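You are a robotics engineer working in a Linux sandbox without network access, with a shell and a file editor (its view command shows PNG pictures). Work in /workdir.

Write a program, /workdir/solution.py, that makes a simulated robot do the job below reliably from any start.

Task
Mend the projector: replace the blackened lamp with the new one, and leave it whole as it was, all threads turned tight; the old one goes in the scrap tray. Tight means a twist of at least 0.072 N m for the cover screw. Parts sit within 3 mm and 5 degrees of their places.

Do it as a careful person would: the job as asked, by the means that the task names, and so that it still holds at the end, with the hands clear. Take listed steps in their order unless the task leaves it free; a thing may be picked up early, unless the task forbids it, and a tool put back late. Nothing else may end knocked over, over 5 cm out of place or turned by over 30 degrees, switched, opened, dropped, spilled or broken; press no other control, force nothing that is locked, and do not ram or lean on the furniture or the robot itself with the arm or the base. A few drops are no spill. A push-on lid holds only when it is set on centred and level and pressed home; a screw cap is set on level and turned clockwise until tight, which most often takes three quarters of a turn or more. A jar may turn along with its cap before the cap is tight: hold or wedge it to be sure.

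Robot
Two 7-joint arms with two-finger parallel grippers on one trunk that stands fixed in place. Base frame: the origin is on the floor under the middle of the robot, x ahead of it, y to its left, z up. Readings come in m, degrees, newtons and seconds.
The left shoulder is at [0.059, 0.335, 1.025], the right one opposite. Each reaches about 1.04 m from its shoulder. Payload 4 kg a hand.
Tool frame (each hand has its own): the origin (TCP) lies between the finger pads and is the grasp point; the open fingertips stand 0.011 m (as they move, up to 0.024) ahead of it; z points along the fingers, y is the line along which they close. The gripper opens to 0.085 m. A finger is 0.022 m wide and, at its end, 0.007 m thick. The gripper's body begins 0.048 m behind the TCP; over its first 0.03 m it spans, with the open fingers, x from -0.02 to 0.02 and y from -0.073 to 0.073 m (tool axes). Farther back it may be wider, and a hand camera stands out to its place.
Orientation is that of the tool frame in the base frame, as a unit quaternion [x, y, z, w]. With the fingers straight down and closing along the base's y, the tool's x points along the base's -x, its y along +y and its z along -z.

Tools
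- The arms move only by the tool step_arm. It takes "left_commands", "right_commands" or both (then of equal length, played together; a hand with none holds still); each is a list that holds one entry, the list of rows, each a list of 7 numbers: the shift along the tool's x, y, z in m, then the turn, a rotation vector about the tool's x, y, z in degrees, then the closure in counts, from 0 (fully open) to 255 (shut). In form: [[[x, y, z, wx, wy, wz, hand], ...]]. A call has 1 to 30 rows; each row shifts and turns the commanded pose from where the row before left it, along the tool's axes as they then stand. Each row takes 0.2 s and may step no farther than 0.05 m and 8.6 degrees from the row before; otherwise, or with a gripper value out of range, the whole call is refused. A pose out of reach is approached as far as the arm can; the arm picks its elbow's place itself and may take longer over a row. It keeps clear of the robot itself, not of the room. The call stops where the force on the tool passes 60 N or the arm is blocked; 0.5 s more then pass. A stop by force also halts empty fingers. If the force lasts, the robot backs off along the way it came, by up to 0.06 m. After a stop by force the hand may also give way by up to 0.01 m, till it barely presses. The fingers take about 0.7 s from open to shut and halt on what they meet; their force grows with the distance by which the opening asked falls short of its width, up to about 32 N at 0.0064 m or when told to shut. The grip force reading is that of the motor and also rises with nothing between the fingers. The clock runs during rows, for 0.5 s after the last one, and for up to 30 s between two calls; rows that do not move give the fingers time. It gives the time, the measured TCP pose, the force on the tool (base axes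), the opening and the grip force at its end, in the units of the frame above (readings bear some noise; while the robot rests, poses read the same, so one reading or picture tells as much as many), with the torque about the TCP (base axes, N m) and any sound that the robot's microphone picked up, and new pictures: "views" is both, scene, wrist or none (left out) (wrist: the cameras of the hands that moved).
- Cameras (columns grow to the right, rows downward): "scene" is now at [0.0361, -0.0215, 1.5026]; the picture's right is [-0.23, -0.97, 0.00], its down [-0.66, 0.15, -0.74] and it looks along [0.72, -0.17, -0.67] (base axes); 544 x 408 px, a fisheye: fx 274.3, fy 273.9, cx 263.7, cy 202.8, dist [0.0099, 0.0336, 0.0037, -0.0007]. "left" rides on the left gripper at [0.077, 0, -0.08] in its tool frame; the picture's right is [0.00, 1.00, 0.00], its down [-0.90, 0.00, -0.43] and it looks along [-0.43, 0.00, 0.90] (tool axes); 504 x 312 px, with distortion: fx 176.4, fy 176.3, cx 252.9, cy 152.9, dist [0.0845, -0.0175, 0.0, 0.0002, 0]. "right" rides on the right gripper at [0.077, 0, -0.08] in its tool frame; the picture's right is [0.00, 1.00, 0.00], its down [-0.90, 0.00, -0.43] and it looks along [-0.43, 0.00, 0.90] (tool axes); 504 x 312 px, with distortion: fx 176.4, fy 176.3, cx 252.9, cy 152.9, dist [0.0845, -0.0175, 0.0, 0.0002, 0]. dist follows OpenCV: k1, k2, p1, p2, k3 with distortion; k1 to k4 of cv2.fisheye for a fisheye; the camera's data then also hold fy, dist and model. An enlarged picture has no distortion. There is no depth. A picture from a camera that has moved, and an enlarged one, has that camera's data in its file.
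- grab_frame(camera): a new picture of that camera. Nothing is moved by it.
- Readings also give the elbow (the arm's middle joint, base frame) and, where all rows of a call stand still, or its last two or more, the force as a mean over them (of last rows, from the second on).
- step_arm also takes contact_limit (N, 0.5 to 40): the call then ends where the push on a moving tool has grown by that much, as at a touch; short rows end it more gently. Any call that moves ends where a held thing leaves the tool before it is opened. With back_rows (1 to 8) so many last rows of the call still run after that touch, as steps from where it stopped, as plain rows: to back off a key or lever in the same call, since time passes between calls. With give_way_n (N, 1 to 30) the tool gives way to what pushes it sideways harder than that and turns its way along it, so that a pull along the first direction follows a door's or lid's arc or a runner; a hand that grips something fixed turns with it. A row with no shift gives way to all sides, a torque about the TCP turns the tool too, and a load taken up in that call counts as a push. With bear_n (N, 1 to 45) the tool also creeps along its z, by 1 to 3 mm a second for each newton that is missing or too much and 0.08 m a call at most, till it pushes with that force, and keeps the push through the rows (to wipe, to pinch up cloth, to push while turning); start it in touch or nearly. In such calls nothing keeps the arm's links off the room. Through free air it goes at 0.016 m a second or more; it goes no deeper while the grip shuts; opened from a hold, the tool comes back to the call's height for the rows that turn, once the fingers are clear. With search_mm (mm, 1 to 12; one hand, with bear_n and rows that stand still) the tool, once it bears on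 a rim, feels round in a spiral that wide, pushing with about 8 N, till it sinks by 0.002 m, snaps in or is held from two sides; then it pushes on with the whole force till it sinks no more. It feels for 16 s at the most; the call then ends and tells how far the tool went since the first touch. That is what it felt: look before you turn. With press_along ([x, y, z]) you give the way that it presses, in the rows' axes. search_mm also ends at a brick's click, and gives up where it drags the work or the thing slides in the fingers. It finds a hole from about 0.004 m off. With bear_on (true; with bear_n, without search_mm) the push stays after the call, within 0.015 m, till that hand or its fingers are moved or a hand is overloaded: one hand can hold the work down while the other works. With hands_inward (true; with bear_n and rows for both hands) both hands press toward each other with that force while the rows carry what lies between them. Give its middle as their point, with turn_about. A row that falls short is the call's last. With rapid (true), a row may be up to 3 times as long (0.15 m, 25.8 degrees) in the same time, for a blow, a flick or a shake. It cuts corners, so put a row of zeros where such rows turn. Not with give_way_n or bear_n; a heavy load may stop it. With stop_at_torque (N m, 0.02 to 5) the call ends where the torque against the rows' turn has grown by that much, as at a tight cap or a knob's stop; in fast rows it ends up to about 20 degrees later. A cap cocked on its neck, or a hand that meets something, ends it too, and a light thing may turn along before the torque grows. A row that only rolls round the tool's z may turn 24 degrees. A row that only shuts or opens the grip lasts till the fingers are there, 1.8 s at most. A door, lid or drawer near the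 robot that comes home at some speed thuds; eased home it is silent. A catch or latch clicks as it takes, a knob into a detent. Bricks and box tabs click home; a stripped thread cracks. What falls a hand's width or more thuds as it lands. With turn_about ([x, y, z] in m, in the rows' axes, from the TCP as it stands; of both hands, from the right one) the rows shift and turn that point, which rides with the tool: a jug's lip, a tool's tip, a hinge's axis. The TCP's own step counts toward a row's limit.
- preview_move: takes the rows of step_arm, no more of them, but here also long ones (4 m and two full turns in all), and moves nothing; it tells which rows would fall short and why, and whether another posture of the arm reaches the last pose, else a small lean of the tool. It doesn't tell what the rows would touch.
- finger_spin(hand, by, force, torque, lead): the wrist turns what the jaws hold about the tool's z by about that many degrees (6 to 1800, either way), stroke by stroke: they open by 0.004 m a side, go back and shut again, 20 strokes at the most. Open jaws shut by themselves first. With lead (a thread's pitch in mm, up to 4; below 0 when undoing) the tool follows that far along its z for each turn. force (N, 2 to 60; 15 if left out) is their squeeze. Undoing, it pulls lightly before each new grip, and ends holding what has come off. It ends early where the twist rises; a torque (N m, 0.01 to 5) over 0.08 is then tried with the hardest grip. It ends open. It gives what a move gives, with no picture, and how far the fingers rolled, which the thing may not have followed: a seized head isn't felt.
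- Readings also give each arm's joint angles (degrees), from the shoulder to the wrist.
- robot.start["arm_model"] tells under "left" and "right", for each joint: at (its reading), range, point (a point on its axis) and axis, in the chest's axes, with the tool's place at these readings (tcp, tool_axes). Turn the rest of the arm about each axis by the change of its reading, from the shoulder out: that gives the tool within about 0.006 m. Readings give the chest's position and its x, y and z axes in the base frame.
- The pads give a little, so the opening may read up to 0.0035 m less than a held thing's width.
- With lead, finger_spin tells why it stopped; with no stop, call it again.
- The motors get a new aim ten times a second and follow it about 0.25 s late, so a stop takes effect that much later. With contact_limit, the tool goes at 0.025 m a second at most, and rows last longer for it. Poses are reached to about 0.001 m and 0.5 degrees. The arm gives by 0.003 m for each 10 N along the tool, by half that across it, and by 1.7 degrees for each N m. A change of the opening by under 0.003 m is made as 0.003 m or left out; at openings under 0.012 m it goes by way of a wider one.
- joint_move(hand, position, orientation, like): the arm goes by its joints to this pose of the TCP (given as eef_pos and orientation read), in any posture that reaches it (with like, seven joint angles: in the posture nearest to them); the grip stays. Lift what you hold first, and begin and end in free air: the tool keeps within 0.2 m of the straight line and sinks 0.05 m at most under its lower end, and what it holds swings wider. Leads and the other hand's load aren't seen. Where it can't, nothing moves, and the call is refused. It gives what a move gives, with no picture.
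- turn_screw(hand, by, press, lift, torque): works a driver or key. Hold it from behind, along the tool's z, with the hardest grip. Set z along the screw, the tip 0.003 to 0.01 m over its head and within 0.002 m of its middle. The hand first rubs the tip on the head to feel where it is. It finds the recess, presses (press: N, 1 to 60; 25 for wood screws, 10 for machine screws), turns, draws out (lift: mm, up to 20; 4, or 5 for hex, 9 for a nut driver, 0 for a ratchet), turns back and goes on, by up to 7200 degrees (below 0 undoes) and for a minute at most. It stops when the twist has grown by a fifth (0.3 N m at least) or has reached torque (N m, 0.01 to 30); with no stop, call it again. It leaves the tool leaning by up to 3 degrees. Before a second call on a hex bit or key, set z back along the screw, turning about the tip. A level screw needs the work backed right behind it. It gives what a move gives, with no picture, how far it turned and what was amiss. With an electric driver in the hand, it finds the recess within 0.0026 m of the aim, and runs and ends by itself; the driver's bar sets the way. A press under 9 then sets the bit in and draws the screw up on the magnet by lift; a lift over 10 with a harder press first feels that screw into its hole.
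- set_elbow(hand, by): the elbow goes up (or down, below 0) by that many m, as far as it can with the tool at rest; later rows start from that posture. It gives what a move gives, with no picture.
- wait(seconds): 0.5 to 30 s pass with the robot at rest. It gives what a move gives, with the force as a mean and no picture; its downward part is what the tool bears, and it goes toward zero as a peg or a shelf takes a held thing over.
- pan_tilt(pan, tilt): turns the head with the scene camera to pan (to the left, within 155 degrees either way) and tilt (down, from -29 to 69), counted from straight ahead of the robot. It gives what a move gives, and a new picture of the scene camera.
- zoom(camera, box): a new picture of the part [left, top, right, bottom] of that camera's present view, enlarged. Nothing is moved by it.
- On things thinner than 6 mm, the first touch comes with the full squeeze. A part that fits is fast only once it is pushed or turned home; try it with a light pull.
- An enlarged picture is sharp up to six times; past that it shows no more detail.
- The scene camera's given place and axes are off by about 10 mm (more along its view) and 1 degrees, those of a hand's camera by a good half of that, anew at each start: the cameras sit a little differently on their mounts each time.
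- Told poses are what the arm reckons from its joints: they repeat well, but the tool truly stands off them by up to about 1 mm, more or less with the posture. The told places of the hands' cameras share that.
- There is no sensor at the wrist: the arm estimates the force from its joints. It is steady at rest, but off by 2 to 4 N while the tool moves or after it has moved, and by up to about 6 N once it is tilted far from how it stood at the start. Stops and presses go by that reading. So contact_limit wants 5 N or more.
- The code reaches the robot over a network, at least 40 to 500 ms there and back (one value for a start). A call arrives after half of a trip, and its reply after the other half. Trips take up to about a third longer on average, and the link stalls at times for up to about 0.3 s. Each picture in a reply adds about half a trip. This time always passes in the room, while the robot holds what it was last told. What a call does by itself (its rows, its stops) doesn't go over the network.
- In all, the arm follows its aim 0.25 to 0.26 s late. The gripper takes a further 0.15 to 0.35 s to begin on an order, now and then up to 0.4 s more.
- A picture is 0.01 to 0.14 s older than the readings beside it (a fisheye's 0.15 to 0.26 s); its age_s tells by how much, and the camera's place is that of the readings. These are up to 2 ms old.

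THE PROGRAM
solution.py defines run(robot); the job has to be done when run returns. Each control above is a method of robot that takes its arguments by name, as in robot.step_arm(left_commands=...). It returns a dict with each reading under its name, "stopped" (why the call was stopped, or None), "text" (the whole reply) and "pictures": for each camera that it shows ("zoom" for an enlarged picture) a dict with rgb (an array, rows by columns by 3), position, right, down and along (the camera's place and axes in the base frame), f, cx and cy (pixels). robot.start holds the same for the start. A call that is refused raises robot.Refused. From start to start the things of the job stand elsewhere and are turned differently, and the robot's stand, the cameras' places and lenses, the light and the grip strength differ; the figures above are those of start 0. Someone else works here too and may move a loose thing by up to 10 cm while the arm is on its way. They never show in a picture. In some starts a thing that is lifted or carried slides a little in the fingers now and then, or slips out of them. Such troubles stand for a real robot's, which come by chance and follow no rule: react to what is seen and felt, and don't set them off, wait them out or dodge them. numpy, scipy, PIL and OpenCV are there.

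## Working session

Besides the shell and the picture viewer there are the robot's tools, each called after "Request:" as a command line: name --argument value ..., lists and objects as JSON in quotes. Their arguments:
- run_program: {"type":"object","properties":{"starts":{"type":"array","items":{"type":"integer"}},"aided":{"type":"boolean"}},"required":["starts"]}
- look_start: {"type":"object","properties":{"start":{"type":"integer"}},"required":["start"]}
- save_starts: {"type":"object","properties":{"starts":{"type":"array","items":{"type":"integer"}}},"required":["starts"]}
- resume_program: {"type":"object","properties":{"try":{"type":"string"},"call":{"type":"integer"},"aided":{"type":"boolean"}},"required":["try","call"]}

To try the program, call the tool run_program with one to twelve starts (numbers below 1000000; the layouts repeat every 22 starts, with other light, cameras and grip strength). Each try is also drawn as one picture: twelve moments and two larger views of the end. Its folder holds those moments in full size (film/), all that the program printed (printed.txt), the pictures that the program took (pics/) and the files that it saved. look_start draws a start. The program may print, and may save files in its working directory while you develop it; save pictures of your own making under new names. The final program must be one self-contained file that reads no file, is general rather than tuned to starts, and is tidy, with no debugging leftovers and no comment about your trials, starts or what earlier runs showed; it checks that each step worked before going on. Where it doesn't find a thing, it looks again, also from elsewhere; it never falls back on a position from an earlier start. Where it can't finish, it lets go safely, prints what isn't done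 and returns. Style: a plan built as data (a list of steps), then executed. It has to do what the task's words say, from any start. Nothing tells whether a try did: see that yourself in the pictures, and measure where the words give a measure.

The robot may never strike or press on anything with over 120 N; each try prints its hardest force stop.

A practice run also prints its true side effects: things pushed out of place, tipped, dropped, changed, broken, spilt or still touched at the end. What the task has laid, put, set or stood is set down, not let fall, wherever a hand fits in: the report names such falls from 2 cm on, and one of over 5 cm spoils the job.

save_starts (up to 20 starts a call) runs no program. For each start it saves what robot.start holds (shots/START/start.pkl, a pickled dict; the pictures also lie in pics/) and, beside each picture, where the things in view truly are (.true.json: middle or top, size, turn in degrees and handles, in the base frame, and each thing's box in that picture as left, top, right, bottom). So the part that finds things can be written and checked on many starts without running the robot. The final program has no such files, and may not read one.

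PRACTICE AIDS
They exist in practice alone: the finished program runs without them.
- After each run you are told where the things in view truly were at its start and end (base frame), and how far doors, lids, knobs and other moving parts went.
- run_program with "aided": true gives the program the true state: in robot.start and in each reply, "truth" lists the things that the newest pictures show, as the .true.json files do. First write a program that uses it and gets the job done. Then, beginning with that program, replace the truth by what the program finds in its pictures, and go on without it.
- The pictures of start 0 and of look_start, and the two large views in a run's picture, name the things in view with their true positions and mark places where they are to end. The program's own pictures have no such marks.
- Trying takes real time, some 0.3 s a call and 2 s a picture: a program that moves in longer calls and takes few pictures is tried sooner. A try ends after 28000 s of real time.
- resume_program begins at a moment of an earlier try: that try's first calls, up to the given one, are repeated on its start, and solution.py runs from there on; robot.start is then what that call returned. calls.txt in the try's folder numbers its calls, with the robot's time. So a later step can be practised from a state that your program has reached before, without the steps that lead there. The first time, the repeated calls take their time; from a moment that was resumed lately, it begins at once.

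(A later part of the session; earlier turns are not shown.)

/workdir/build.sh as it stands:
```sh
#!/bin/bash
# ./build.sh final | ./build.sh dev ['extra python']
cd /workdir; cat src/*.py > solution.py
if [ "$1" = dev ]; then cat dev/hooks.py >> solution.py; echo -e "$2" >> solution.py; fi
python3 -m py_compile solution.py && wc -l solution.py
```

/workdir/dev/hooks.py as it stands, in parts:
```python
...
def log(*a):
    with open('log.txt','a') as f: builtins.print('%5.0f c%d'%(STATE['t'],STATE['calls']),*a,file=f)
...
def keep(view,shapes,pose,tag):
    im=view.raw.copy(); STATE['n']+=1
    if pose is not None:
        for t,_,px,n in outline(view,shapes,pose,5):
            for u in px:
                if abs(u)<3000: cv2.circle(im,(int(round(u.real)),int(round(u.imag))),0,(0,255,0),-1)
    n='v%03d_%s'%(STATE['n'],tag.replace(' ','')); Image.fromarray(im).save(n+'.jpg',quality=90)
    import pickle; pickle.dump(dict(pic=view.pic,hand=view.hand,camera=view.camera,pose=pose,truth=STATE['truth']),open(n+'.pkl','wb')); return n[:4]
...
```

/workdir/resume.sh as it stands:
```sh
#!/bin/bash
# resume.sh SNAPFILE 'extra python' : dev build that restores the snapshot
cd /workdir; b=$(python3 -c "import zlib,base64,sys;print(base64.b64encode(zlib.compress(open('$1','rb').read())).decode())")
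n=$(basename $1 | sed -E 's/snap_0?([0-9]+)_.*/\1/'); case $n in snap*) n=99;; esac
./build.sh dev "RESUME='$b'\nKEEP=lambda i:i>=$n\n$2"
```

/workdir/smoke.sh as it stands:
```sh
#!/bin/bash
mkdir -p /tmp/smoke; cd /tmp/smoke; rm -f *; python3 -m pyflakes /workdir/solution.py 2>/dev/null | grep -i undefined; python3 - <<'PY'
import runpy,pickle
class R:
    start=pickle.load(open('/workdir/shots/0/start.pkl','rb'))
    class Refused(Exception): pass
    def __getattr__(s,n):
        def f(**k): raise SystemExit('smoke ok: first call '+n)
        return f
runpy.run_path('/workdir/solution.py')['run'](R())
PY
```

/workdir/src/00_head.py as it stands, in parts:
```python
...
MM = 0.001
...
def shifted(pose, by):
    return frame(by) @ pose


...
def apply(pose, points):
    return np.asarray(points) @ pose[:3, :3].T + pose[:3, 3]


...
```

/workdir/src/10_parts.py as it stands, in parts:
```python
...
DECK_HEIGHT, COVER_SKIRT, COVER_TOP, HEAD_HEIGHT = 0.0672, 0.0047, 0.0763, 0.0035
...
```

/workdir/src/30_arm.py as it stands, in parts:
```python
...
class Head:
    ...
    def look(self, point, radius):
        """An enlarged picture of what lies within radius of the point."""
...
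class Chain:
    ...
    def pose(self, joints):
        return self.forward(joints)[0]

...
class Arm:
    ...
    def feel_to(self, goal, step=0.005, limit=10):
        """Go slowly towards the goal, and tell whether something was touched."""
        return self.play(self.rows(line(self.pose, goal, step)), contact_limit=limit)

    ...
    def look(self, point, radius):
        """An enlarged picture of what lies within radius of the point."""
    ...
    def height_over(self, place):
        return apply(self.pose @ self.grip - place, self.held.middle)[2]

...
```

View /workdir/pics/m.png

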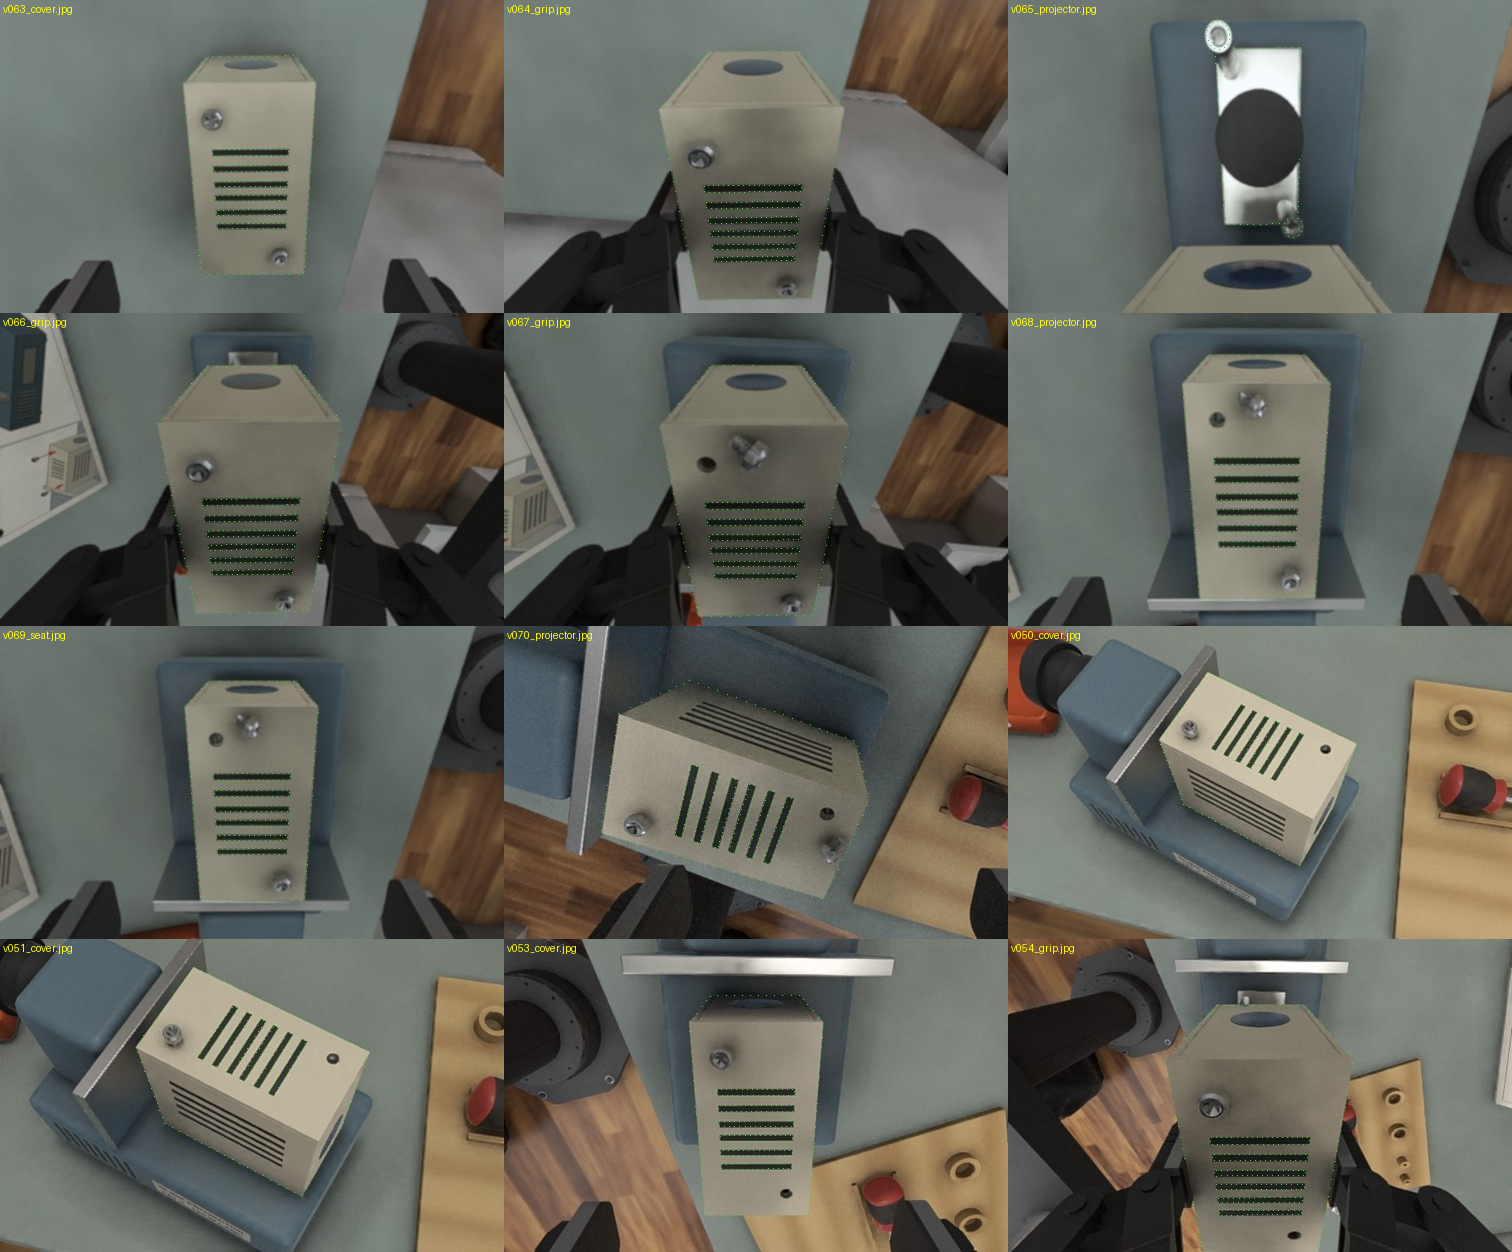

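```bash
cd /workdir && for f in runs/047_start*/log.txt; do if grep -q "STEP 12" $f; then echo "== $f"; sed -n '/STEP 12/,/STEP 13/p' $f | grep -E "grip cover|touched|home|TROUBLE|examine.*projector|bear_n" | tail -n +2 | sed -E 's/ +/ /g; s/posture.*//; s/ j \[.*\] stop/ stop/; s/ j \[.*//; s/stopped in row.*touch:/S/; s/moved.*new err/err/; s/^ [0-9]+ c[0-9]+//' | cut -c1-120 | head -9; fi; done | head -90
```

```text
== runs/047_start0/log.txt
 examine left projector v065 score 0.90 [ 0.6461 -0.0044 0.8078] d 0.27 err [-0.4 -0.5 0.6] yaw -81.8/-82.0 tilt 0.0/0
 grip cover v066 sc 0.97 err [-0.3 -0.1 0.2] yaw -81.5/-81.0 tilt 0.2/0
 touched [0.2 0.5 3.6] left [ 0.6463 -0.004 0.8732] tilt 1 
 left 4 {'bear_n': 9.1} [0.6463, -0.004, 0.8731] F [-2.6, 0.3, 7.0] T 0.1 w 0.054 g 31.3
 grip cover v067 sc 0.96 err [ 0.4 -0.5 0.8] yaw -82.1/-82.0 tilt 0.1/0
 left 3 {'search_mm': 4, 'bear_n': 9.1} [0.647, -0.0026, 0.8676] F [1.3, 0.0, 1.3] T 0.05 w 0.054 g 31.5 S [0.0006, 0.00
 home [ 1.2 -0.2 -0.3]
 examine left projector v068 score 0.98 [ 0.6471 -0.0034 0.8078] d 0.24 err [-0.3 0.8 0.6] yaw -83.9/-84.0 tilt 0.0/0
== runs/047_start1/log.txt
 examine left projector v087 score 0.91 [0.5633 0.3885 0.8075] d 0.27 err [ 1.1 -0.6 0.3] yaw -62.8/-62.0 tilt 0.0/0
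 grip cover v088 sc 0.97 err [ 0.7 -1.1 0.8] yaw -62.8/-63.0 tilt 0.2/0
 touched [-0.4 0.2 -0.2] left [0.5627 0.3892 0.8697] tilt 0 
 left 4 {'bear_n': 8.8} [0.5628, 0.389, 0.8696] F [2.6, -0.5, 6.9] T 0.21 w 0.0539 g 31.6
 home [-0.2 -0.1 -0.3]
 examine left projector v089 score 0.97 [0.5629 0.3886 0.8075] d 0.23 err [ 0.6 -0.5 0.3] yaw -62.7/-63.0 tilt 0.0/0
== runs/047_start12/log.txt
 examine left projector v081 score 0.88 [ 0.5949 -0.0195 0.8072] d 0.27 err [ 1. -0.2 0. ] yaw -105.7/-105.0 tilt 0.0/0
 grip cover v082 sc 0.97 err [-0.3 -0.4 -0. ] yaw -105.3/-105.0 tilt 0.4/0
 touched [ 0.1 -0.4 0. ] left [ 0.5948 -0.0204 0.8762] tilt 1 
 left 4 {'bear_n': 9.3} [0.5949, -0.0204, 0.8761] F [-1.4, 0.5, 6.5] T 0.37 w 0.054 g 21.6
 home [ 0.2 -0.4 -0.1]
 examine left projector v083 score 0.97 [ 0.5947 -0.02 0.8072] d 0.24 err [ 0.8 -0.7 0. ] yaw -105.7/-105.0 tilt 0.0/0
== runs/047_start13/log.txt
 examine left projector v072 score 0.89 [0.6878 0.0929 0.8077] d 0.27 err [-1.3 -0. 0.5] yaw -77.3/-78.0 tilt 0.0/0
 grip cover v073 sc 0.97 err [-0.3 0.5 -0.6] yaw -77.2/-77.0 tilt 0.2/0
 touched [0. 0.4 0.1] left [0.6875 0.0926 0.8701] tilt 0 
 left 4 {'bear_n': 7.7} [0.6876, 0.0929, 0.8698] F [-1.6, 1.8, 6.5] T -0.43 w 0.0541 g 28.4
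 home [ 0.1 0.2 -0.2]
 examine left projector v074 score 0.98 [0.6881 0.093 0.8077] d 0.23 err [-0.9 0.1 0.5] yaw -77.3/-78.0 tilt 0.0/0
== runs/047_start18/log.txt
 examine left projector v075 score 0.93 [0.6019 0.0864 0.8062] d 0.27 err [-0.2 0.6 -1. ] yaw -78.3/-79.0 tilt 0.0/0
 grip cover v076 sc 0.97 err [ 1.1 0.6 -1.8] yaw -78.0/-78.0 tilt 0.1/0
 touched [ 0.4 -0.6 -0.1] left [0.6018 0.086 0.8687] tilt 1 
 left 4 {'bear_n': 8.3} [0.6018, 0.0859, 0.8686] F [-3.8, 1.7, 9.0] T -0.11 w 0.054 g 30.2
 home [ 0.5 -0.8 -0.1]
 examine left projector v077 score 0.99 [0.6022 0.0856 0.8062] d 0.24 err [ 0.5 -0. -1. ] yaw -78.7/-79.0 tilt 0.0/0
== runs/047_start21/log.txt
 examine left projector v082 score 0.91 [0.6838 0.0827 0.807 ] d 0.28 err [ 0.2 -0.9 -0.2] yaw -101.1/-101.0 tilt 0.0/0
 grip cover v083 sc 0.97 err [-0.4 -0.9 -0.7] yaw -100.7/-101.0 tilt 0.5/0
 touched [-0.1 -0.5 0.1] left [0.6842 0.0829 0.8697] tilt 1 
 left 4 {'bear_n': 8.6} [0.6841, 0.083, 0.8695] F [-4.2, 0.6, 7.8] T 0.25 w 0.054 g 27.0
 home [-0.1 -0.5 -0.1]
 examine left projector v084 score 0.97 [0.6837 0.0829 0.807 ] d 0.23 err [ 0.2 -0.7 -0.2] yaw -101.1/-101.0 tilt 0.0/0
== runs/047_start3/log.txt
 examine left projector v065 score 0.93 [ 0.6276 -0.0132 0.8063] d 0.29 err [ 0. -0.5 -0.9] yaw -117.5/-117.0 tilt 0.0/0
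 grip cover v066 sc 0.93 err [ 0.1 -0.7 -0.5] yaw -117.4/-118.0 tilt 0.1/0
 touched [ 0.4 -0. -0. ] left [ 0.6283 -0.0129 0.8689] tilt 0 
 left 4 {'bear_n': 7.7} [0.6284, -0.0131, 0.8689] F [-1.1, 0.1, 7.7] T -0.21 w 0.054 g 44.6
 home [ 0.5 -0.2 -0. ]
 examine left projector v067 score 0.97 [ 0.6278 -0.0133 0.8063] d 0.25 err [ 0. -0.4 -0.9] yaw -117.3/-117.0 tilt 0.0/0
== runs/047_start5/log.txt
 examine right projector v067 score 0.88 [ 0.6396 -0.0255 0.8065] d 0.28 err [-1.6 0.1 -0.7] yaw -99.5/-101.0 tilt 0.0/0
 grip cover v068 sc 0.97 err [-0.2 -0.2 -0.2] yaw -99.5/-100.0 tilt 0.1/0
 touched [-0.2 0.6 3. ] right [ 0.6395 -0.0255 0.872 ] tilt 0 
 right 4 {'bear_n': 9.9} [0.6398, -0.0257, 0.869] F [-3.8, -2.2, 9.2] T -0.2 w 0.0539 g 40.3
 home [0.2 0.6 0. ]
 examine right projector v069 score 0.97 [ 0.6402 -0.0253 0.8065] d 0.24 err [-0.6 0.3 -0.7] yaw -99.9/-101.0 tilt 0.0/0
== runs/047_start8/log.txt
 examine left projector v070 score 0.91 [0.5856 0.0044 0.8069] d 0.28 err [ 0.1 0.6 -0.3] yaw -77.9/-78.0 tilt 0.0/0
 grip cover v071 sc 0.97 err [ 0.4 0.5 -0.5] yaw -77.9/-78.0 tilt 0.4/0
 touched [-0.2 -0.2 0.3] left [0.5852 0.004 0.8698] tilt 1 
 left 4 {'bear_n': 9.5} [0.5854, 0.0039, 0.8696] F [-1.9, 2.7, 9.0] T 0.02 w 0.054 g 24.7
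 home [ 0. -0.3 0.1]
 examine left projector v072 score 0.99 [0.5854 0.0042 0.8069] d 0.25 err [ 0.2 0.4 -0.3] yaw -78.1/-78.0 tilt 0.0/0
```

```bash
cd /workdir && ls runs/047_start0/snap_12*; cat > dev/x7.py <<'EOF'
KEEP=lambda i:i==12
ATTEMPTS=1
RETREAT=[]
def touch_down(arm,depth,limit=6):
    job=STATE['job']
    arm.feel_to(shifted(arm.pose,-0.009*Z),MM,limit)
    for k in range(12):
        t=arm.feel_to(shifted(arm.pose,-0.001*Z),MM,limit)
        v=arm.look(apply(arm.pose@arm.grip,COVER_TOP*Z),0.045)
        T=STATE['truth']; c=T['lamp cover'][0]
        log('down %.1f'%(arm.height_over(job.projector.pose)*1000),keep(v,[],None,'down'),t,'F',STATE['last'][arm.name+'_contact_force'],'cover',c['centre'],c['yaw'],c['tilt'],[(s['centre'],s['tilt']) for s in T.get('cover screw',[])])
        if t: return True
    return False
Arm.touch_down=touch_down
EOF
./resume.sh runs/047_start0/snap_12_c446.pkl "$(cat dev/x7.py)" && ./smoke.sh
```

```text
runs/047_start0/snap_12_c446.pkl
1870 solution.pysmoke ok: first call pan_tilt
```

Request:
resume_program --try "047_start0" --call 446 --aided true

```text
start 0: the program ran to its end; ended at 934 s after 59 calls; force stops 0; side effects: none; picture: runs/048_start0/film.png
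truly, at the start (base frame, m): projector middle [0.638, 0.055, 0.81], turned -82.0 degrees; lamp middle [0.787, -0.163, 0.776], turned 168.0 degrees; lamp cover middle [0.646, -0.004, 0.843], turned -82.0 degrees; cover screw middle [0.666, -0.038, 0.882], turned -82.0 degrees; cover screw middle [0.626, 0.03, 0.882], turned -82.0 degrees; scrap tray top [0.707, 0.282, 0.744], turned -72.0 degrees; scrap tray middle [0.707, 0.282, 0.752], turned -72.0 degrees; stubby screwdriver middle [0.673, -0.19, 0.764], turned -84.0 degrees; projector board middle [0.675, -0.25, 0.75], turned -84.0 degrees
truly, at the end (base frame, m): projector middle [0.638, 0.055, 0.81], turned -82.0 degrees; lamp middle [0.646, -0.004, 0.835], turned 117.0 degrees; lamp cover middle [0.646, -0.004, 0.843], turned -82.0 degrees; cover screw middle [0.666, -0.038, 0.885], turned 44.0 degrees; cover screw middle [0.626, 0.03, 0.885], turned 29.0 degrees; blackened lamp middle [0.707, 0.283, 0.772], turned -73.0 degrees; scrap tray top [0.707, 0.282, 0.744], turned -72.0 degrees; stubby screwdriver middle [0.674, -0.189, 0.764], turned -84.0 degrees; projector board middle [0.675, -0.251, 0.75], turned -84.0 degrees; projector leaflet middle [0.964, -0.013, 0.873], turned -83.0 degrees; scrap tray middle [0.707, 0.282, 0.752], turned -72.0 degrees
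The projector is mended.
```

```bash
cd /workdir && wc -l src/* && cat src/00_head* src/10_parts*
```

```text
  115 src/00_head.py
  164 src/10_parts.py
  217 src/20_vision.py
  368 src/30_arm.py
  411 src/40_bench.py
  366 src/50_job.py
   59 src/60_plan.py
 1700 total
"""Replace the projector's blackened lamp with the new one.

The head camera finds the parts and the hand cameras measure them, both by matching known outlines.  The stubby
screwdriver breaks the cover screws loose and gives them their last, tight turn; the fingers spin them out and in.
While they are loose, the screws ride in the holes of the cover.

Lengths are in metres and angles in degrees.  A pose is a 4 x 4 matrix, in the base frame unless said otherwise.
"""
from collections import namedtuple
from functools import lru_cache
from itertools import product, takewhile

import cv2
import numpy as np
from scipy.linalg import block_diag
from scipy.ndimage import map_coordinates
from scipy.spatial import ConvexHull
from scipy.spatial.transform import Rotation


class Trouble(Exception):
    """A step did not work."""


# ---------------------------------------------------------------------------------------------------- geometry

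X, Y, Z = np.eye(3)
MM = 0.001


def frame(position=(0, 0, 0), axes=np.eye(3)):
    pose = np.eye(4)
    pose[:3, :3], pose[:3, 3] = axes, position
    return pose


def turn(vector):
    """The pose that turns by a rotation vector."""
    return frame(axes=Rotation.from_rotvec(vector, degrees=True).as_matrix())


def turn_of(pose):
    return Rotation.from_matrix(pose[:3, :3]).as_rotvec(degrees=True)


def turned_about(pose, point, vector):
    return frame(point) @ turn(vector) @ frame(-np.asarray(point)) @ pose


def shifted(pose, by):
    return frame(by) @ pose


def at_least(pose, height):
    return shifted(pose, max(height - pose[2, 3], 0) * Z)


def inverse(pose):
    return np.linalg.inv(pose)


def apply(pose, points):
    return np.asarray(points) @ pose[:3, :3].T + pose[:3, 3]


def unit(vector):
    return vector / (np.linalg.norm(vector, axis=-1, keepdims=True) + 1e-12)


def distance(a, b):
    return float(np.linalg.norm(np.subtract(a, b)))


def level_distance(a, b):
    return np.linalg.norm(np.subtract(a, b)[..., :2], axis=-1)


def angle_between(a, b):
    return np.degrees(np.arccos(np.clip(np.sum(unit(a) * unit(b), axis=-1), -1, 1)))


def swing_between(a, b):
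    """The least rotation vector that takes direction a to direction b."""
    return unit(np.cross(a, b)) * angle_between(a, b)


def bearing(vector):
    return np.degrees(np.arctan2(vector[1], vector[0]))


def wrapped(angle, period=360):
    return (angle + period / 2) % period - period / 2


def pointing(heading, tilt=0, roll=0):
    """A hand that points down, leans by tilt towards heading and is rolled; unrolled, its camera trails."""
    return frame(axes=Rotation.from_euler("ZYZ", [heading, 180 - tilt, roll], degrees=True).as_matrix())


def gap_between(a, b):
    """How far apart two boxes are at least; each is given by its eight corners."""
    sides_a, sides_b = unit(a[[1, 2, 4]] - a[0]), unit(b[[1, 2, 4]] - b[0])
    axes = np.vstack([sides_a, sides_b, unit(np.cross(sides_a[:, None], sides_b).reshape(9, 3))])
    a, b = a @ axes.T, b @ axes.T
    return np.maximum(a.min(axis=0) - b.max(axis=0), b.min(axis=0) - a.max(axis=0)).max()


def freedom(shifts, turns, axes=np.eye(3)):
    """How far a pose may be off: in millimetres along each axis, and in degrees about it."""
    return block_diag(axes * shifts * MM, axes * np.radians(turns))


def is_near(pose, other, within, degrees):
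    error = inverse(pose) @ other
    return np.linalg.norm(error[:3, 3]) < within and np.linalg.norm(turn_of(error)) < degrees


# ---------------------------------------------------------------------------------------------------- the parts

# A tint is a mix of red, green and blue that is higher on a shape than round it.
DARK, LIGHT = (-.33, -.33, -.33), (.33, .33, .33)
RED, AMBER, BLUE, STEEL = (.8, -1, 0), (.4, 0, -.9), (-1, -.4, 1.2), (1.3, 0, -1)
ANY, HIDES = None, ()  # any edge will do; the shape only hides others


class Shape:
    """A convex body or patch, or a single edge with the tint on its right.  Its points are given in millimetres."""

    def __init__(self, points, tint):
        self.points, self.tint = MM * np.array(points, float), tint
        self.box = np.array(list(product(*zip(self.points.min(axis=0), self.points.max(axis=0)))))
        self.solid = np.linalg.matrix_rank(self.points - self.points[0], 1e-6) == 3
        if self.solid:
            self.faces = np.unique(ConvexHull(self.points).equations.round(7), axis=0) + [0, 0, 0, 0.1 * MM]

    def hides(self, eye, points):
        if not self.solid:
            return np.zeros(len(points), bool)
        start, end = self.faces @ np.append(eye, 1), points @ self.faces[:, :3].T + self.faces[:, 3]
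        crossing = start / (start - end + 1e-15)
        enters = np.where(start > 0, np.where(end < 0, crossing, 1), 0).max(axis=1)
        return enters < np.where((start <= 0) & (end > 0), crossing, 1).min(axis=1)


def in_sight(eye, points, in_the_way):
    """Which of the points can be seen past the (shapes, pose) pairs."""
    seen = np.ones(len(points), bool)
    for shapes, pose in in_the_way:
        back = inverse(pose)
        local_eye, local_points = apply(back, eye), apply(back, points)
        for shape in shapes:
            seen &= ~shape.hides(local_eye, local_points)
    return seen


def lathe(profile, tint, at=(0, 0), squareness=2):
    """A body round the z axis, from (height, radius) pairs."""
    angles = np.linspace(0, 2 * np.pi, 32, endpoint=False)
    ring = np.stack([np.cos(angles), np.sin(angles)], axis=1)
    ring = ring / np.linalg.norm(ring, squareness, axis=1, keepdims=True)
    return Shape([(*(at + radius * way), height) for height, radius in profile for way in ring], tint)


def block(xs, ys, zs, tint=HIDES):
    return Shape(list(product(xs, ys, zs)), tint)


def finger_edges(*edges):
    return [Shape(ends, DARK) for a, b in edges for ends in ([a, b], np.multiply([b, a], [1, -1, 1]))]


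def middle_of(shapes):
    corners = np.vstack([shape.box for shape in shapes])
    return (corners.min(axis=0) + corners.max(axis=0)) / 2


# The open fingers as their own camera sees them, in the tool frame.
FINGER_RIMS = finger_edges(
    [(9.56, -49.3, 9.38), (9.56, -43.7, 9.38)], [(6, -42.5, 11), (-5, -42.5, 11)],
    [(-10.91, -42.5, 3), (-10.91, -42.5, -24)], [(-10.91, -43.5, -26.25), (-10.91, -46, -26.25)],
    [(7, -55.77, -22), (7, -55.77, -11)], [(7, -68.44, -33.77), (7, -62.34, -31.56)])
FINGER_SEAMS = finger_edges(
    [(10.91, -43.95, -23), (10.91, -43.95, 4)], [(10.91, -48.9, -26.36), (10.91, -45.1, -26.36)],
    [(10.91, -49.05, -8), (10.91, -49.05, -24)])

# The projector and all that sits in it share one frame: on the deck, under the middle of the lamp; the lens is to -x.
DECK_HEIGHT, COVER_SKIRT, COVER_TOP, HEAD_HEIGHT = 0.0672, 0.0047, 0.0763, 0.0035
POSTS = [(36.5, 15), (-36.5, -15)]
GATE = block((-73, -66), (-52, 52), (-5, 73))
PROJECTOR = [
    block((-136, 58), (-58, 58), (-57, -5), BLUE), block((-132, -73), (-30, 30), (-5, 59), BLUE), GATE,
    block((-179, -132), (-19, 19), (15, 53), DARK), lathe([(0, 15.1), (12.9, 15.1)], HIDES),
    *[lathe([(0, 4.5), (72, 4.5)], HIDES, at) for at in POSTS]]
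DECK = [
    block((-45.4, 45.4), (-23, 23), [0], STEEL), lathe([(12.9, 15.1)], ANY), lathe([(12.9, 8.4)], DARK),
    *[lathe([(72, 4.5)], ANY, at) for at in POSTS], *[shape for shape in PROJECTOR if shape.tint is HIDES]]
COVER = [
    block((-49.9, 49.9), (-27, 27), (-4.7, 76.3), ANY),
    *[block((x - 1.48, x + 1.48), (-16.9, 16.9), [76.3], DARK) for x in 7.755 * np.arange(-2.5, 3)],
    *[block((-33.6, 33.6), [y], (z - 1.6, z + 1.6), DARK) for y in (-27, 27) for z in 42.2 + 8 * np.arange(-2, 3)]]
SHIELD = [lathe([(0, 19.5), (17.5, 19.5)], DARK), lathe([(17.5, 19.5), (44.6, 19.5)], ANY),
          lathe([(44.6, 19.5), (65.7, 19.5), (66, 18.3)], DARK)]
LAMP_ENDS = [lathe([(0, 6.2), (0.6, 7.75), (16.1, 7.75)], AMBER),
             lathe([(48.9, 12.35), (52.7, 12.35), (55.5, 9.2), (57, 3)], ANY)]
BULB = [(16.1, 9.7), (19.1, 12.35), (48.9, 12.35)]
QUADRANTS = list(product((-1, 1), (-1, 1)))
TRAY = [Shape([(sx * x, sy * y, z) for x, y in ((70, 45), (65, 50)) for sx, sy in QUADRANTS for z in (0, 25)], RED)]
LEAFLET = [block((-150, 150), (-210, 210), (-5, 0), LIGHT)]

# The screwdriver, from its tip along z, and the four lands between the slots in a screw's head.
DRIVER = [
    lathe([(0, 1), (1.5, 2.2), (3.4, 2.9), (15.4, 2.9)], DARK), lathe([(15.4, 2.8), (42.5, 2.8)], HIDES),
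    lathe([(42.5, 7), (43.8, 12.3), (45.5, 13.7), (54, 12.6)], RED, squareness=2.4),
    lathe([(54, 12.6), (63.3, 16.7), (77.9, 17.4), (88.9, 16.3)], DARK, squareness=2.4),
    lathe([(88.9, 16.3), (90, 14.6), (92.9, 8.8), (95.4, 1)], RED, squareness=2.4)]
LAND = [(.65, .65), (2.75, .65), (2.4, 1.5), (2, 2), (1.5, 2.4), (.65, 2.75)]
CROSS = [Shape([(sx * x, sy * y, 0) for x, y in LAND], ANY) for sx, sy in QUADRANTS]

# How a thing can rest: its pose over the table, and the turns about the vertical that make it look different.
Stance = namedtuple("Stance", "pose turns")
# How it is gripped: its width, the fingers' opening beforehand and the least gap that they need, the height on its
# axis where the pads go, the fingertips' least distance from what it rests on and, for when it lies, the directions
# of the hand's camera from its axis and the hand's leans, best first.
Hold = namedtuple("Hold", "width opening least_gap height floor_gap headings leans")
LYING_LEANS = (45, 40, 50, 35, 30, 25, 20, 10, 0)
BY_BULB = Hold(0.0247, 0.0407, 0.003, 0.036, 0.003, (180, 0), LYING_LEANS)
BY_BASE = Hold(0.0155, 0.0235, -0.008, 0.006, 0.003, (0,), (50, 45))
BY_SLEEVE = Hold(0.039, 0.055, 0.003, 0.056, 0.003, (180, 0), LYING_LEANS)
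BY_SIDES = Hold(0.054, 0.07, 0.003, 0.054, 0.003, (), ())
BY_HANDLE = Hold(0.035, 0.051, 0.003, 0.0735, 0.007, (180,), (25, 20, 30, 15, 10, 5))


def resting(height, turns, pitch=0):
    return Stance(frame(height * Z) @ turn(pitch * Y), turns)


class Part:
    def __init__(self, name, shapes, stances, *holds):
        self.name, self.shapes, self.stances, self.holds = name, shapes, stances, holds
        self.middle = middle_of(shapes)
        self.radius = max(np.linalg.norm(shape.points - self.middle, axis=1).max() for shape in shapes)
        self.pose = None  # while it is not known, or the part is in a hand
        self.origin = None  # where it was last picked up
        self.lost_at = None  # where the hand was when it last let go
        self.give = 4 if self.radius > 0.1 else 1.5  # millimetres that a match may raise or lower it

    @property
    def centre(self):
        return apply(self.pose, self.middle)

    def places(self, spots, stance, yaws):
        """Its poses when it rests in that stance with its middle over one of the spots."""
        centred = shifted(stance.pose, -apply(stance.pose, self.middle) * [1, 1, 0])
        return [frame(spot) @ turn(yaw * Z) @ centred for spot in spots for yaw in yaws]

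    def poses_at(self, spot):
        """The ways in which it can look when it rests on a spot of the table."""
        return [pose for stance in self.stances for pose in self.places([spot], stance, stance.turns)]

    def is_round(self, pose):
        return is_upright(pose) and len(self.stances[0].turns) == 1

    def slack(self, pose):
        """How far a match may shift and turn it while it rests."""
        return freedom((10, 10, self.give), (0, 0, 0 if self.is_round(pose) else 5))

    def boxes(self, pose):
        return [apply(pose, shape.box) for shape in self.shapes if shape.solid]

    def share_in_sight(self, pose, eye, in_the_way):
        return in_sight(eye, np.vstack(self.boxes(pose)), in_the_way).mean()


def yaw_of(pose):
    return bearing(pose[:3, 1]) - 90


def is_upright(pose):
    return pose[2, 2] > 0.95
```

```bash
cd /workdir && cat src/20_vision*
```

```text
# ---------------------------------------------------------------------------------------------------- vision

Match = namedtuple("Match", "pose score")
FAINT_EDGE = 0.012  # a slope of brightness, per pixel, that grain alone can give
UNSEEN = -9999 - 9999j  # the pixel of a point that another thing hides


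class View:
    """An undistorted picture, with the poses of its camera and of the hand or head that took it."""

    def __init__(self, picture, hand, mount):
        self.hand, self.camera = hand, hand @ mount
        self.eye, self.axes = self.camera[:3, 3], self.camera[:3, :3]
        self.f, self.centre = picture["f"], complex(picture["cx"], picture["cy"])
        self.rgb = picture["rgb"].astype(np.float32) / max(picture["rgb"].mean(), 1)
        self.slopes, self.in_the_way = {}, []

    def project(self, points):
        """Pixels as complex numbers: column + 1j * row."""
        local = (np.asarray(points) - self.eye) @ self.axes
        return self.f * (local[..., 0] + 1j * local[..., 1]) / np.maximum(local[..., 2], MM) + self.centre

    def ray(self, pixel):
        offset = (pixel - self.centre) / self.f
        return unit(self.axes @ [offset.real, offset.imag, 1])

    def shows(self, pixels, margin=0):
        rows, columns = self.rgb.shape[:2]
        return ((pixels.real >= margin) & (pixels.real <= columns - 1 - margin)
                & (pixels.imag >= margin) & (pixels.imag <= rows - 1 - margin))

    def scale(self, point):
        """Pixels per metre at that point."""
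        return self.f / max((point - self.eye) @ self.axes[:, 2], MM)

    def slope(self, tint, blur):
        """The way and steepness in which a tint falls off; for tint None, any change, with its angle doubled."""
        if (tint, blur) not in self.slopes:
            image = cv2.GaussianBlur(self.rgb if tint is None else self.rgb @ np.float32(tint), (0, 0), blur)
            fall = -(cv2.Sobel(image, -1, 1, 0) + 1j * cv2.Sobel(image, -1, 0, 1)) / 8
            if tint is None:
                square = (fall ** 2).mean(axis=2)
                fall = square / np.sqrt(np.abs(square) + 1e-12)
            self.slopes[tint, blur] = fall.astype(np.complex64)
        return self.slopes[tint, blur]

    def edges(self, tint, blur):
        """The slope, with all clear edges made equally steep."""
        if (tint, -blur) not in self.slopes:
            fall = self.slope(tint, blur)
            self.slopes[tint, -blur] = fall / np.hypot(np.abs(fall), np.float32(FAINT_EDGE / blur))
        return self.slopes[tint, -blur]


def told_axes(picture):
    return Rotation.from_matrix(np.stack([picture["right"], picture["down"], picture["along"]], axis=1)).as_matrix()


def best(matches):
    return max(matches, key=lambda match: match.score, default=Match(None, -1))


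def ranked(matches):
    return sorted(matches, key=lambda match: -match.score)


def pick_up_pixels(image, pixels):
    return map_coordinates(image, [pixels.imag, pixels.real], order=1)


def outline(view, shapes, pose, spacing):
    """For each tint: points along the outline of its shapes, with their pixels and outward normals."""
    tints, points, normals = [], [], []
    for shape in shapes:
        if shape.tint is HIDES:
            continue
        corners = view.project(apply(pose, shape.points))
        hull = cv2.convexHull(np.float32([corners.real, corners.imag]).T.copy(), returnPoints=False)[:, 0]
        loop = np.array([0, 1]) if len(corners) == 2 else np.append(hull, hull[0])
        run = np.append(0, np.cumsum(np.abs(np.diff(corners[loop]))))
        area = abs(np.sum(corners[loop[:-1]].conj() * corners[loop[1:]]).imag) / 2
        if len(corners) > 2 and not shape.solid and area < 1.7 * run[-1]:
            continue  # a patch too thin to be made out
        count = int(np.clip(run[-1] / spacing, 3, 80))
        at = np.interp((np.arange(count) + 0.5) * run[-1] / count, run, np.arange(len(loop)))
        side = np.minimum(at.astype(int), len(loop) - 2)
        a, b, share = loop[side], loop[side + 1], (at - side)[:, None]
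        tints += [shape.tint] * count
        points.append(apply(pose, shape.points[a] * (1 - share) + shape.points[b] * share))
        normals.append(-1j * np.exp(1j * np.angle(corners[b] - corners[a])))
    if not tints:
        return []
    points, normals = np.vstack(points), np.concatenate(normals)
    facing = in_sight(view.eye, points, [(shapes, pose)])
    pixels = np.where(in_sight(view.eye, points, view.in_the_way), view.project(points), UNSEEN)
    groups = {tint: facing & [tint == other for other in tints] for tint in dict.fromkeys(tints)}
    return [(tint, points[group], pixels[group], normals[group]) for tint, group in groups.items() if group.any()]


def agreement(slope, normals, tint):
    return (slope * np.conj(normals if tint else normals ** 2)).real


def score(view, shapes, pose):
    """How well the picture's edges run along the outline: 0 by chance, 1 at best, and less if little of it shows."""
    votes, shown, total = 0, 0, 0
    for tint, _, pixels, normals in outline(view, shapes, pose, 3):
        seen = view.shows(pixels, 2)
        votes += agreement(pick_up_pixels(view.edges(tint, 1.2), pixels[seen]), normals[seen], tint).sum()
        shown, total = shown + seen.sum(), total + len(pixels)
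    return float(votes / max(shown, 0.4 * total, 25))


def slide(view, shapes, pose, reach, blur, normal=Z):
    """The best match that is found by shifting the pose up to reach, in a plane with that normal."""
    middle = apply(pose, middle_of(shapes))
    span = int(reach * view.scale(middle)) + 2
    rows, columns = view.rgb.shape[:2]
    votes, count = np.zeros((2 * span + 1, 2 * span + 1), np.float32), 0
    for tint, _, pixels, normals in outline(view, shapes, pose, 2.5 * blur):
        edges = view.edges(tint, blur)
        count += len(pixels)
        for pixel, weight in zip(np.round(pixels), np.conj(normals if tint else normals ** 2).astype(np.complex64)):
            top, left = int(pixel.imag) - span, int(pixel.real) - span
            r0, r1 = max(top, 0), min(top + 2 * span + 1, rows)
            c0, c1 = max(left, 0), min(left + 2 * span + 1, columns)
            if r0 < r1 and c0 < c1:
                votes[r0 - top:r1 - top, c0 - left:c1 - left] += (edges[r0:r1, c0:c1] * weight).real
    row, column = np.unravel_index(votes.argmax(), votes.shape)
    ray = view.ray(view.project(middle) + complex(column - span, row - span))
    moved = view.eye + ray * ((middle - view.eye) @ normal) / (ray @ normal)
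    return Match(shifted(pose, moved - middle), float(votes.max()) / max(count, 15))


def fit(views, shapes, pose, slack, reaches=(6, 4, 3, 2, 1.5), pivot=None):
    """Draw the outline onto the nearest edges, looking for them less far in each round."""
    moved = np.zeros(6)
    for reach in reaches:
        about = apply(pose, middle_of(shapes)) if pivot is None else pivot
        steps = np.arange(-reach - 0.5, reach + 0.6, 0.5)
        levers, gaps = [np.zeros((0, 6))], [np.zeros(0)]
        for view in views:
            for tint, points, pixels, normals in outline(view, shapes, pose, 4):
                line = pixels[:, None] + steps * normals[:, None]
                steep = agreement(pick_up_pixels(view.slope(tint, 1.2), line), normals[:, None], tint)
                peak = steep[:, 1:-1].argmax(axis=1) + 1
                before, best, after = (steep[np.arange(len(peak)), peak + k] for k in (-1, 0, 1))
                gap = steps[peak] + 0.25 * (before - after) / np.minimum(before - 2 * best + after, -1e-9)
                good = (best > FAINT_EDGE) & (best >= np.maximum(before, after)) & view.shows(pixels, reach + 2)
                offset = (pixels - view.centre) / view.f
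                push = np.stack([normals.real, normals.imag, -(offset * np.conj(normals)).real], axis=1) @ view.axes.T
                push *= (view.f / np.maximum((points - view.eye) @ view.axes[:, 2], MM))[:, None]
                levers.append(np.hstack([push, np.cross(points - about, push)])[good] @ slack)
                gaps.append(gap[good])
        levers, gaps, step = np.vstack(levers), np.concatenate(gaps), np.zeros(6)
        for _ in range(5):
            weights = 1 / (1 + (3 * (gaps - levers @ step) / reach) ** 2)
            step = np.linalg.solve((levers.T * weights) @ levers + np.eye(6), (levers.T * weights) @ gaps - moved)
        moved += step
        shift, spin = np.split(slack @ step, 2)
        pose = shifted(turned_about(pose, about, np.degrees(spin)), shift)
    return Match(pose, float(np.mean([score(view, shapes, pose) for view in views])))


def locate(view, shapes, guesses, reach, slack):
    """The best match within reach of one of the guesses, the likeliest first; slack gives a pose's freedom."""
    blur = float(np.clip(round(1.5 * MM * view.scale(guesses[0][:3, 3])), 1, 3))
    rough = ranked(slide(view, shapes, guess, reach, blur) for guess in guesses)
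    return best(fit([view], shapes, pose, slack(pose)) for pose in [guesses[0]] + [match.pose for match in rough[:3]])


def spots_round(centre, radius, spacing):
    ticks = spacing * np.arange(-int(radius / spacing), int(radius / spacing) + 1)
    return centre + np.dstack([*np.meshgrid(ticks, ticks), np.zeros((len(ticks),) * 2)])


def sightings(views, part, shapes, centre, radius):
    """Rough matches for a part that rests within radius of a spot, best first.  The last view is the widest."""
    spacing, found = max(0.5 * part.radius, 0.07), []
    for spot in spots_round(centre, radius + spacing / 2, spacing).reshape(-1, 3):
        poses = part.poses_at(spot)
        middle = apply(poses[0], part.middle)
        margins = [(part.radius + spacing / 2) * view.scale(middle) for view in views[:-1]] + [0]
        view = next((v for v, margin in zip(views, margins) if v.shows(v.project(middle), margin)), None)
        if not view or distance(spot, centre) > radius + spacing / 2:
            continue
        if part.share_in_sight(poses[0], view.eye, view.in_the_way) > 0.3:
            blur = float(np.clip(round(0.06 * part.radius * view.scale(middle)), 1, 3))
            hidden, view.in_the_way = view.in_the_way, []
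            matches = ranked(slide(view, shapes, pose, 0.6 * spacing, blur) for pose in poses)
            found += [(match, view) for match in matches[:2]]
            view.in_the_way = hidden
    found.sort(key=lambda pair: -pair[0].score)
    fitted = [fit([view], shapes, match.pose, part.slack(match.pose), (8, 6, 4, 3, 2)) for match, view in found[:16]]
    distinct = []
    for match in ranked(fitted):
        if all(distance(match.pose[:3, 3], other.pose[:3, 3]) > 0.03 for other in distinct):
            distinct.append(match)
    return distinct


def bare_room(view, spots, sample):
    """For a grid of spots: how many cells it is to the rim of the plain surface that most of the sample lies on."""
    pixels, image = view.project(spots), np.log(0.02 + cv2.GaussianBlur(view.rgb, (0, 0), 1))
    colours = np.dstack([pick_up_pixels(image[..., channel], pixels) for channel in range(3)])
    edges = pick_up_pixels(np.abs(view.slope(None, 1)), pixels)

    def alike(some, colour, tolerance=0.12):
        return (np.ptp(some - colour, axis=-1) < tolerance) & (abs(some[..., 1] - colour[1]) < 0.35)

    sample = sample & alike(colours, max(colours[sample][::10], key=lambda one: alike(colours[sample], one).sum()))
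    usual = np.median(colours[sample], axis=0)
    grain = np.percentile(np.ptp(colours[sample] - usual, axis=-1), 30)
    bare = view.shows(pixels, 3) & alike(colours, usual, 0.015 + 4.3 * grain)
    bare &= edges < 0.02 + 3 * np.median(edges[sample])
    patches = cv2.connectedComponents(cv2.erode(np.uint8(bare), np.ones((3, 3))), connectivity=4)[1]
    return 1 + cv2.distanceTransform(np.uint8((patches > 0) & np.isin(patches, patches[sample])), cv2.DIST_L2, 5)
```

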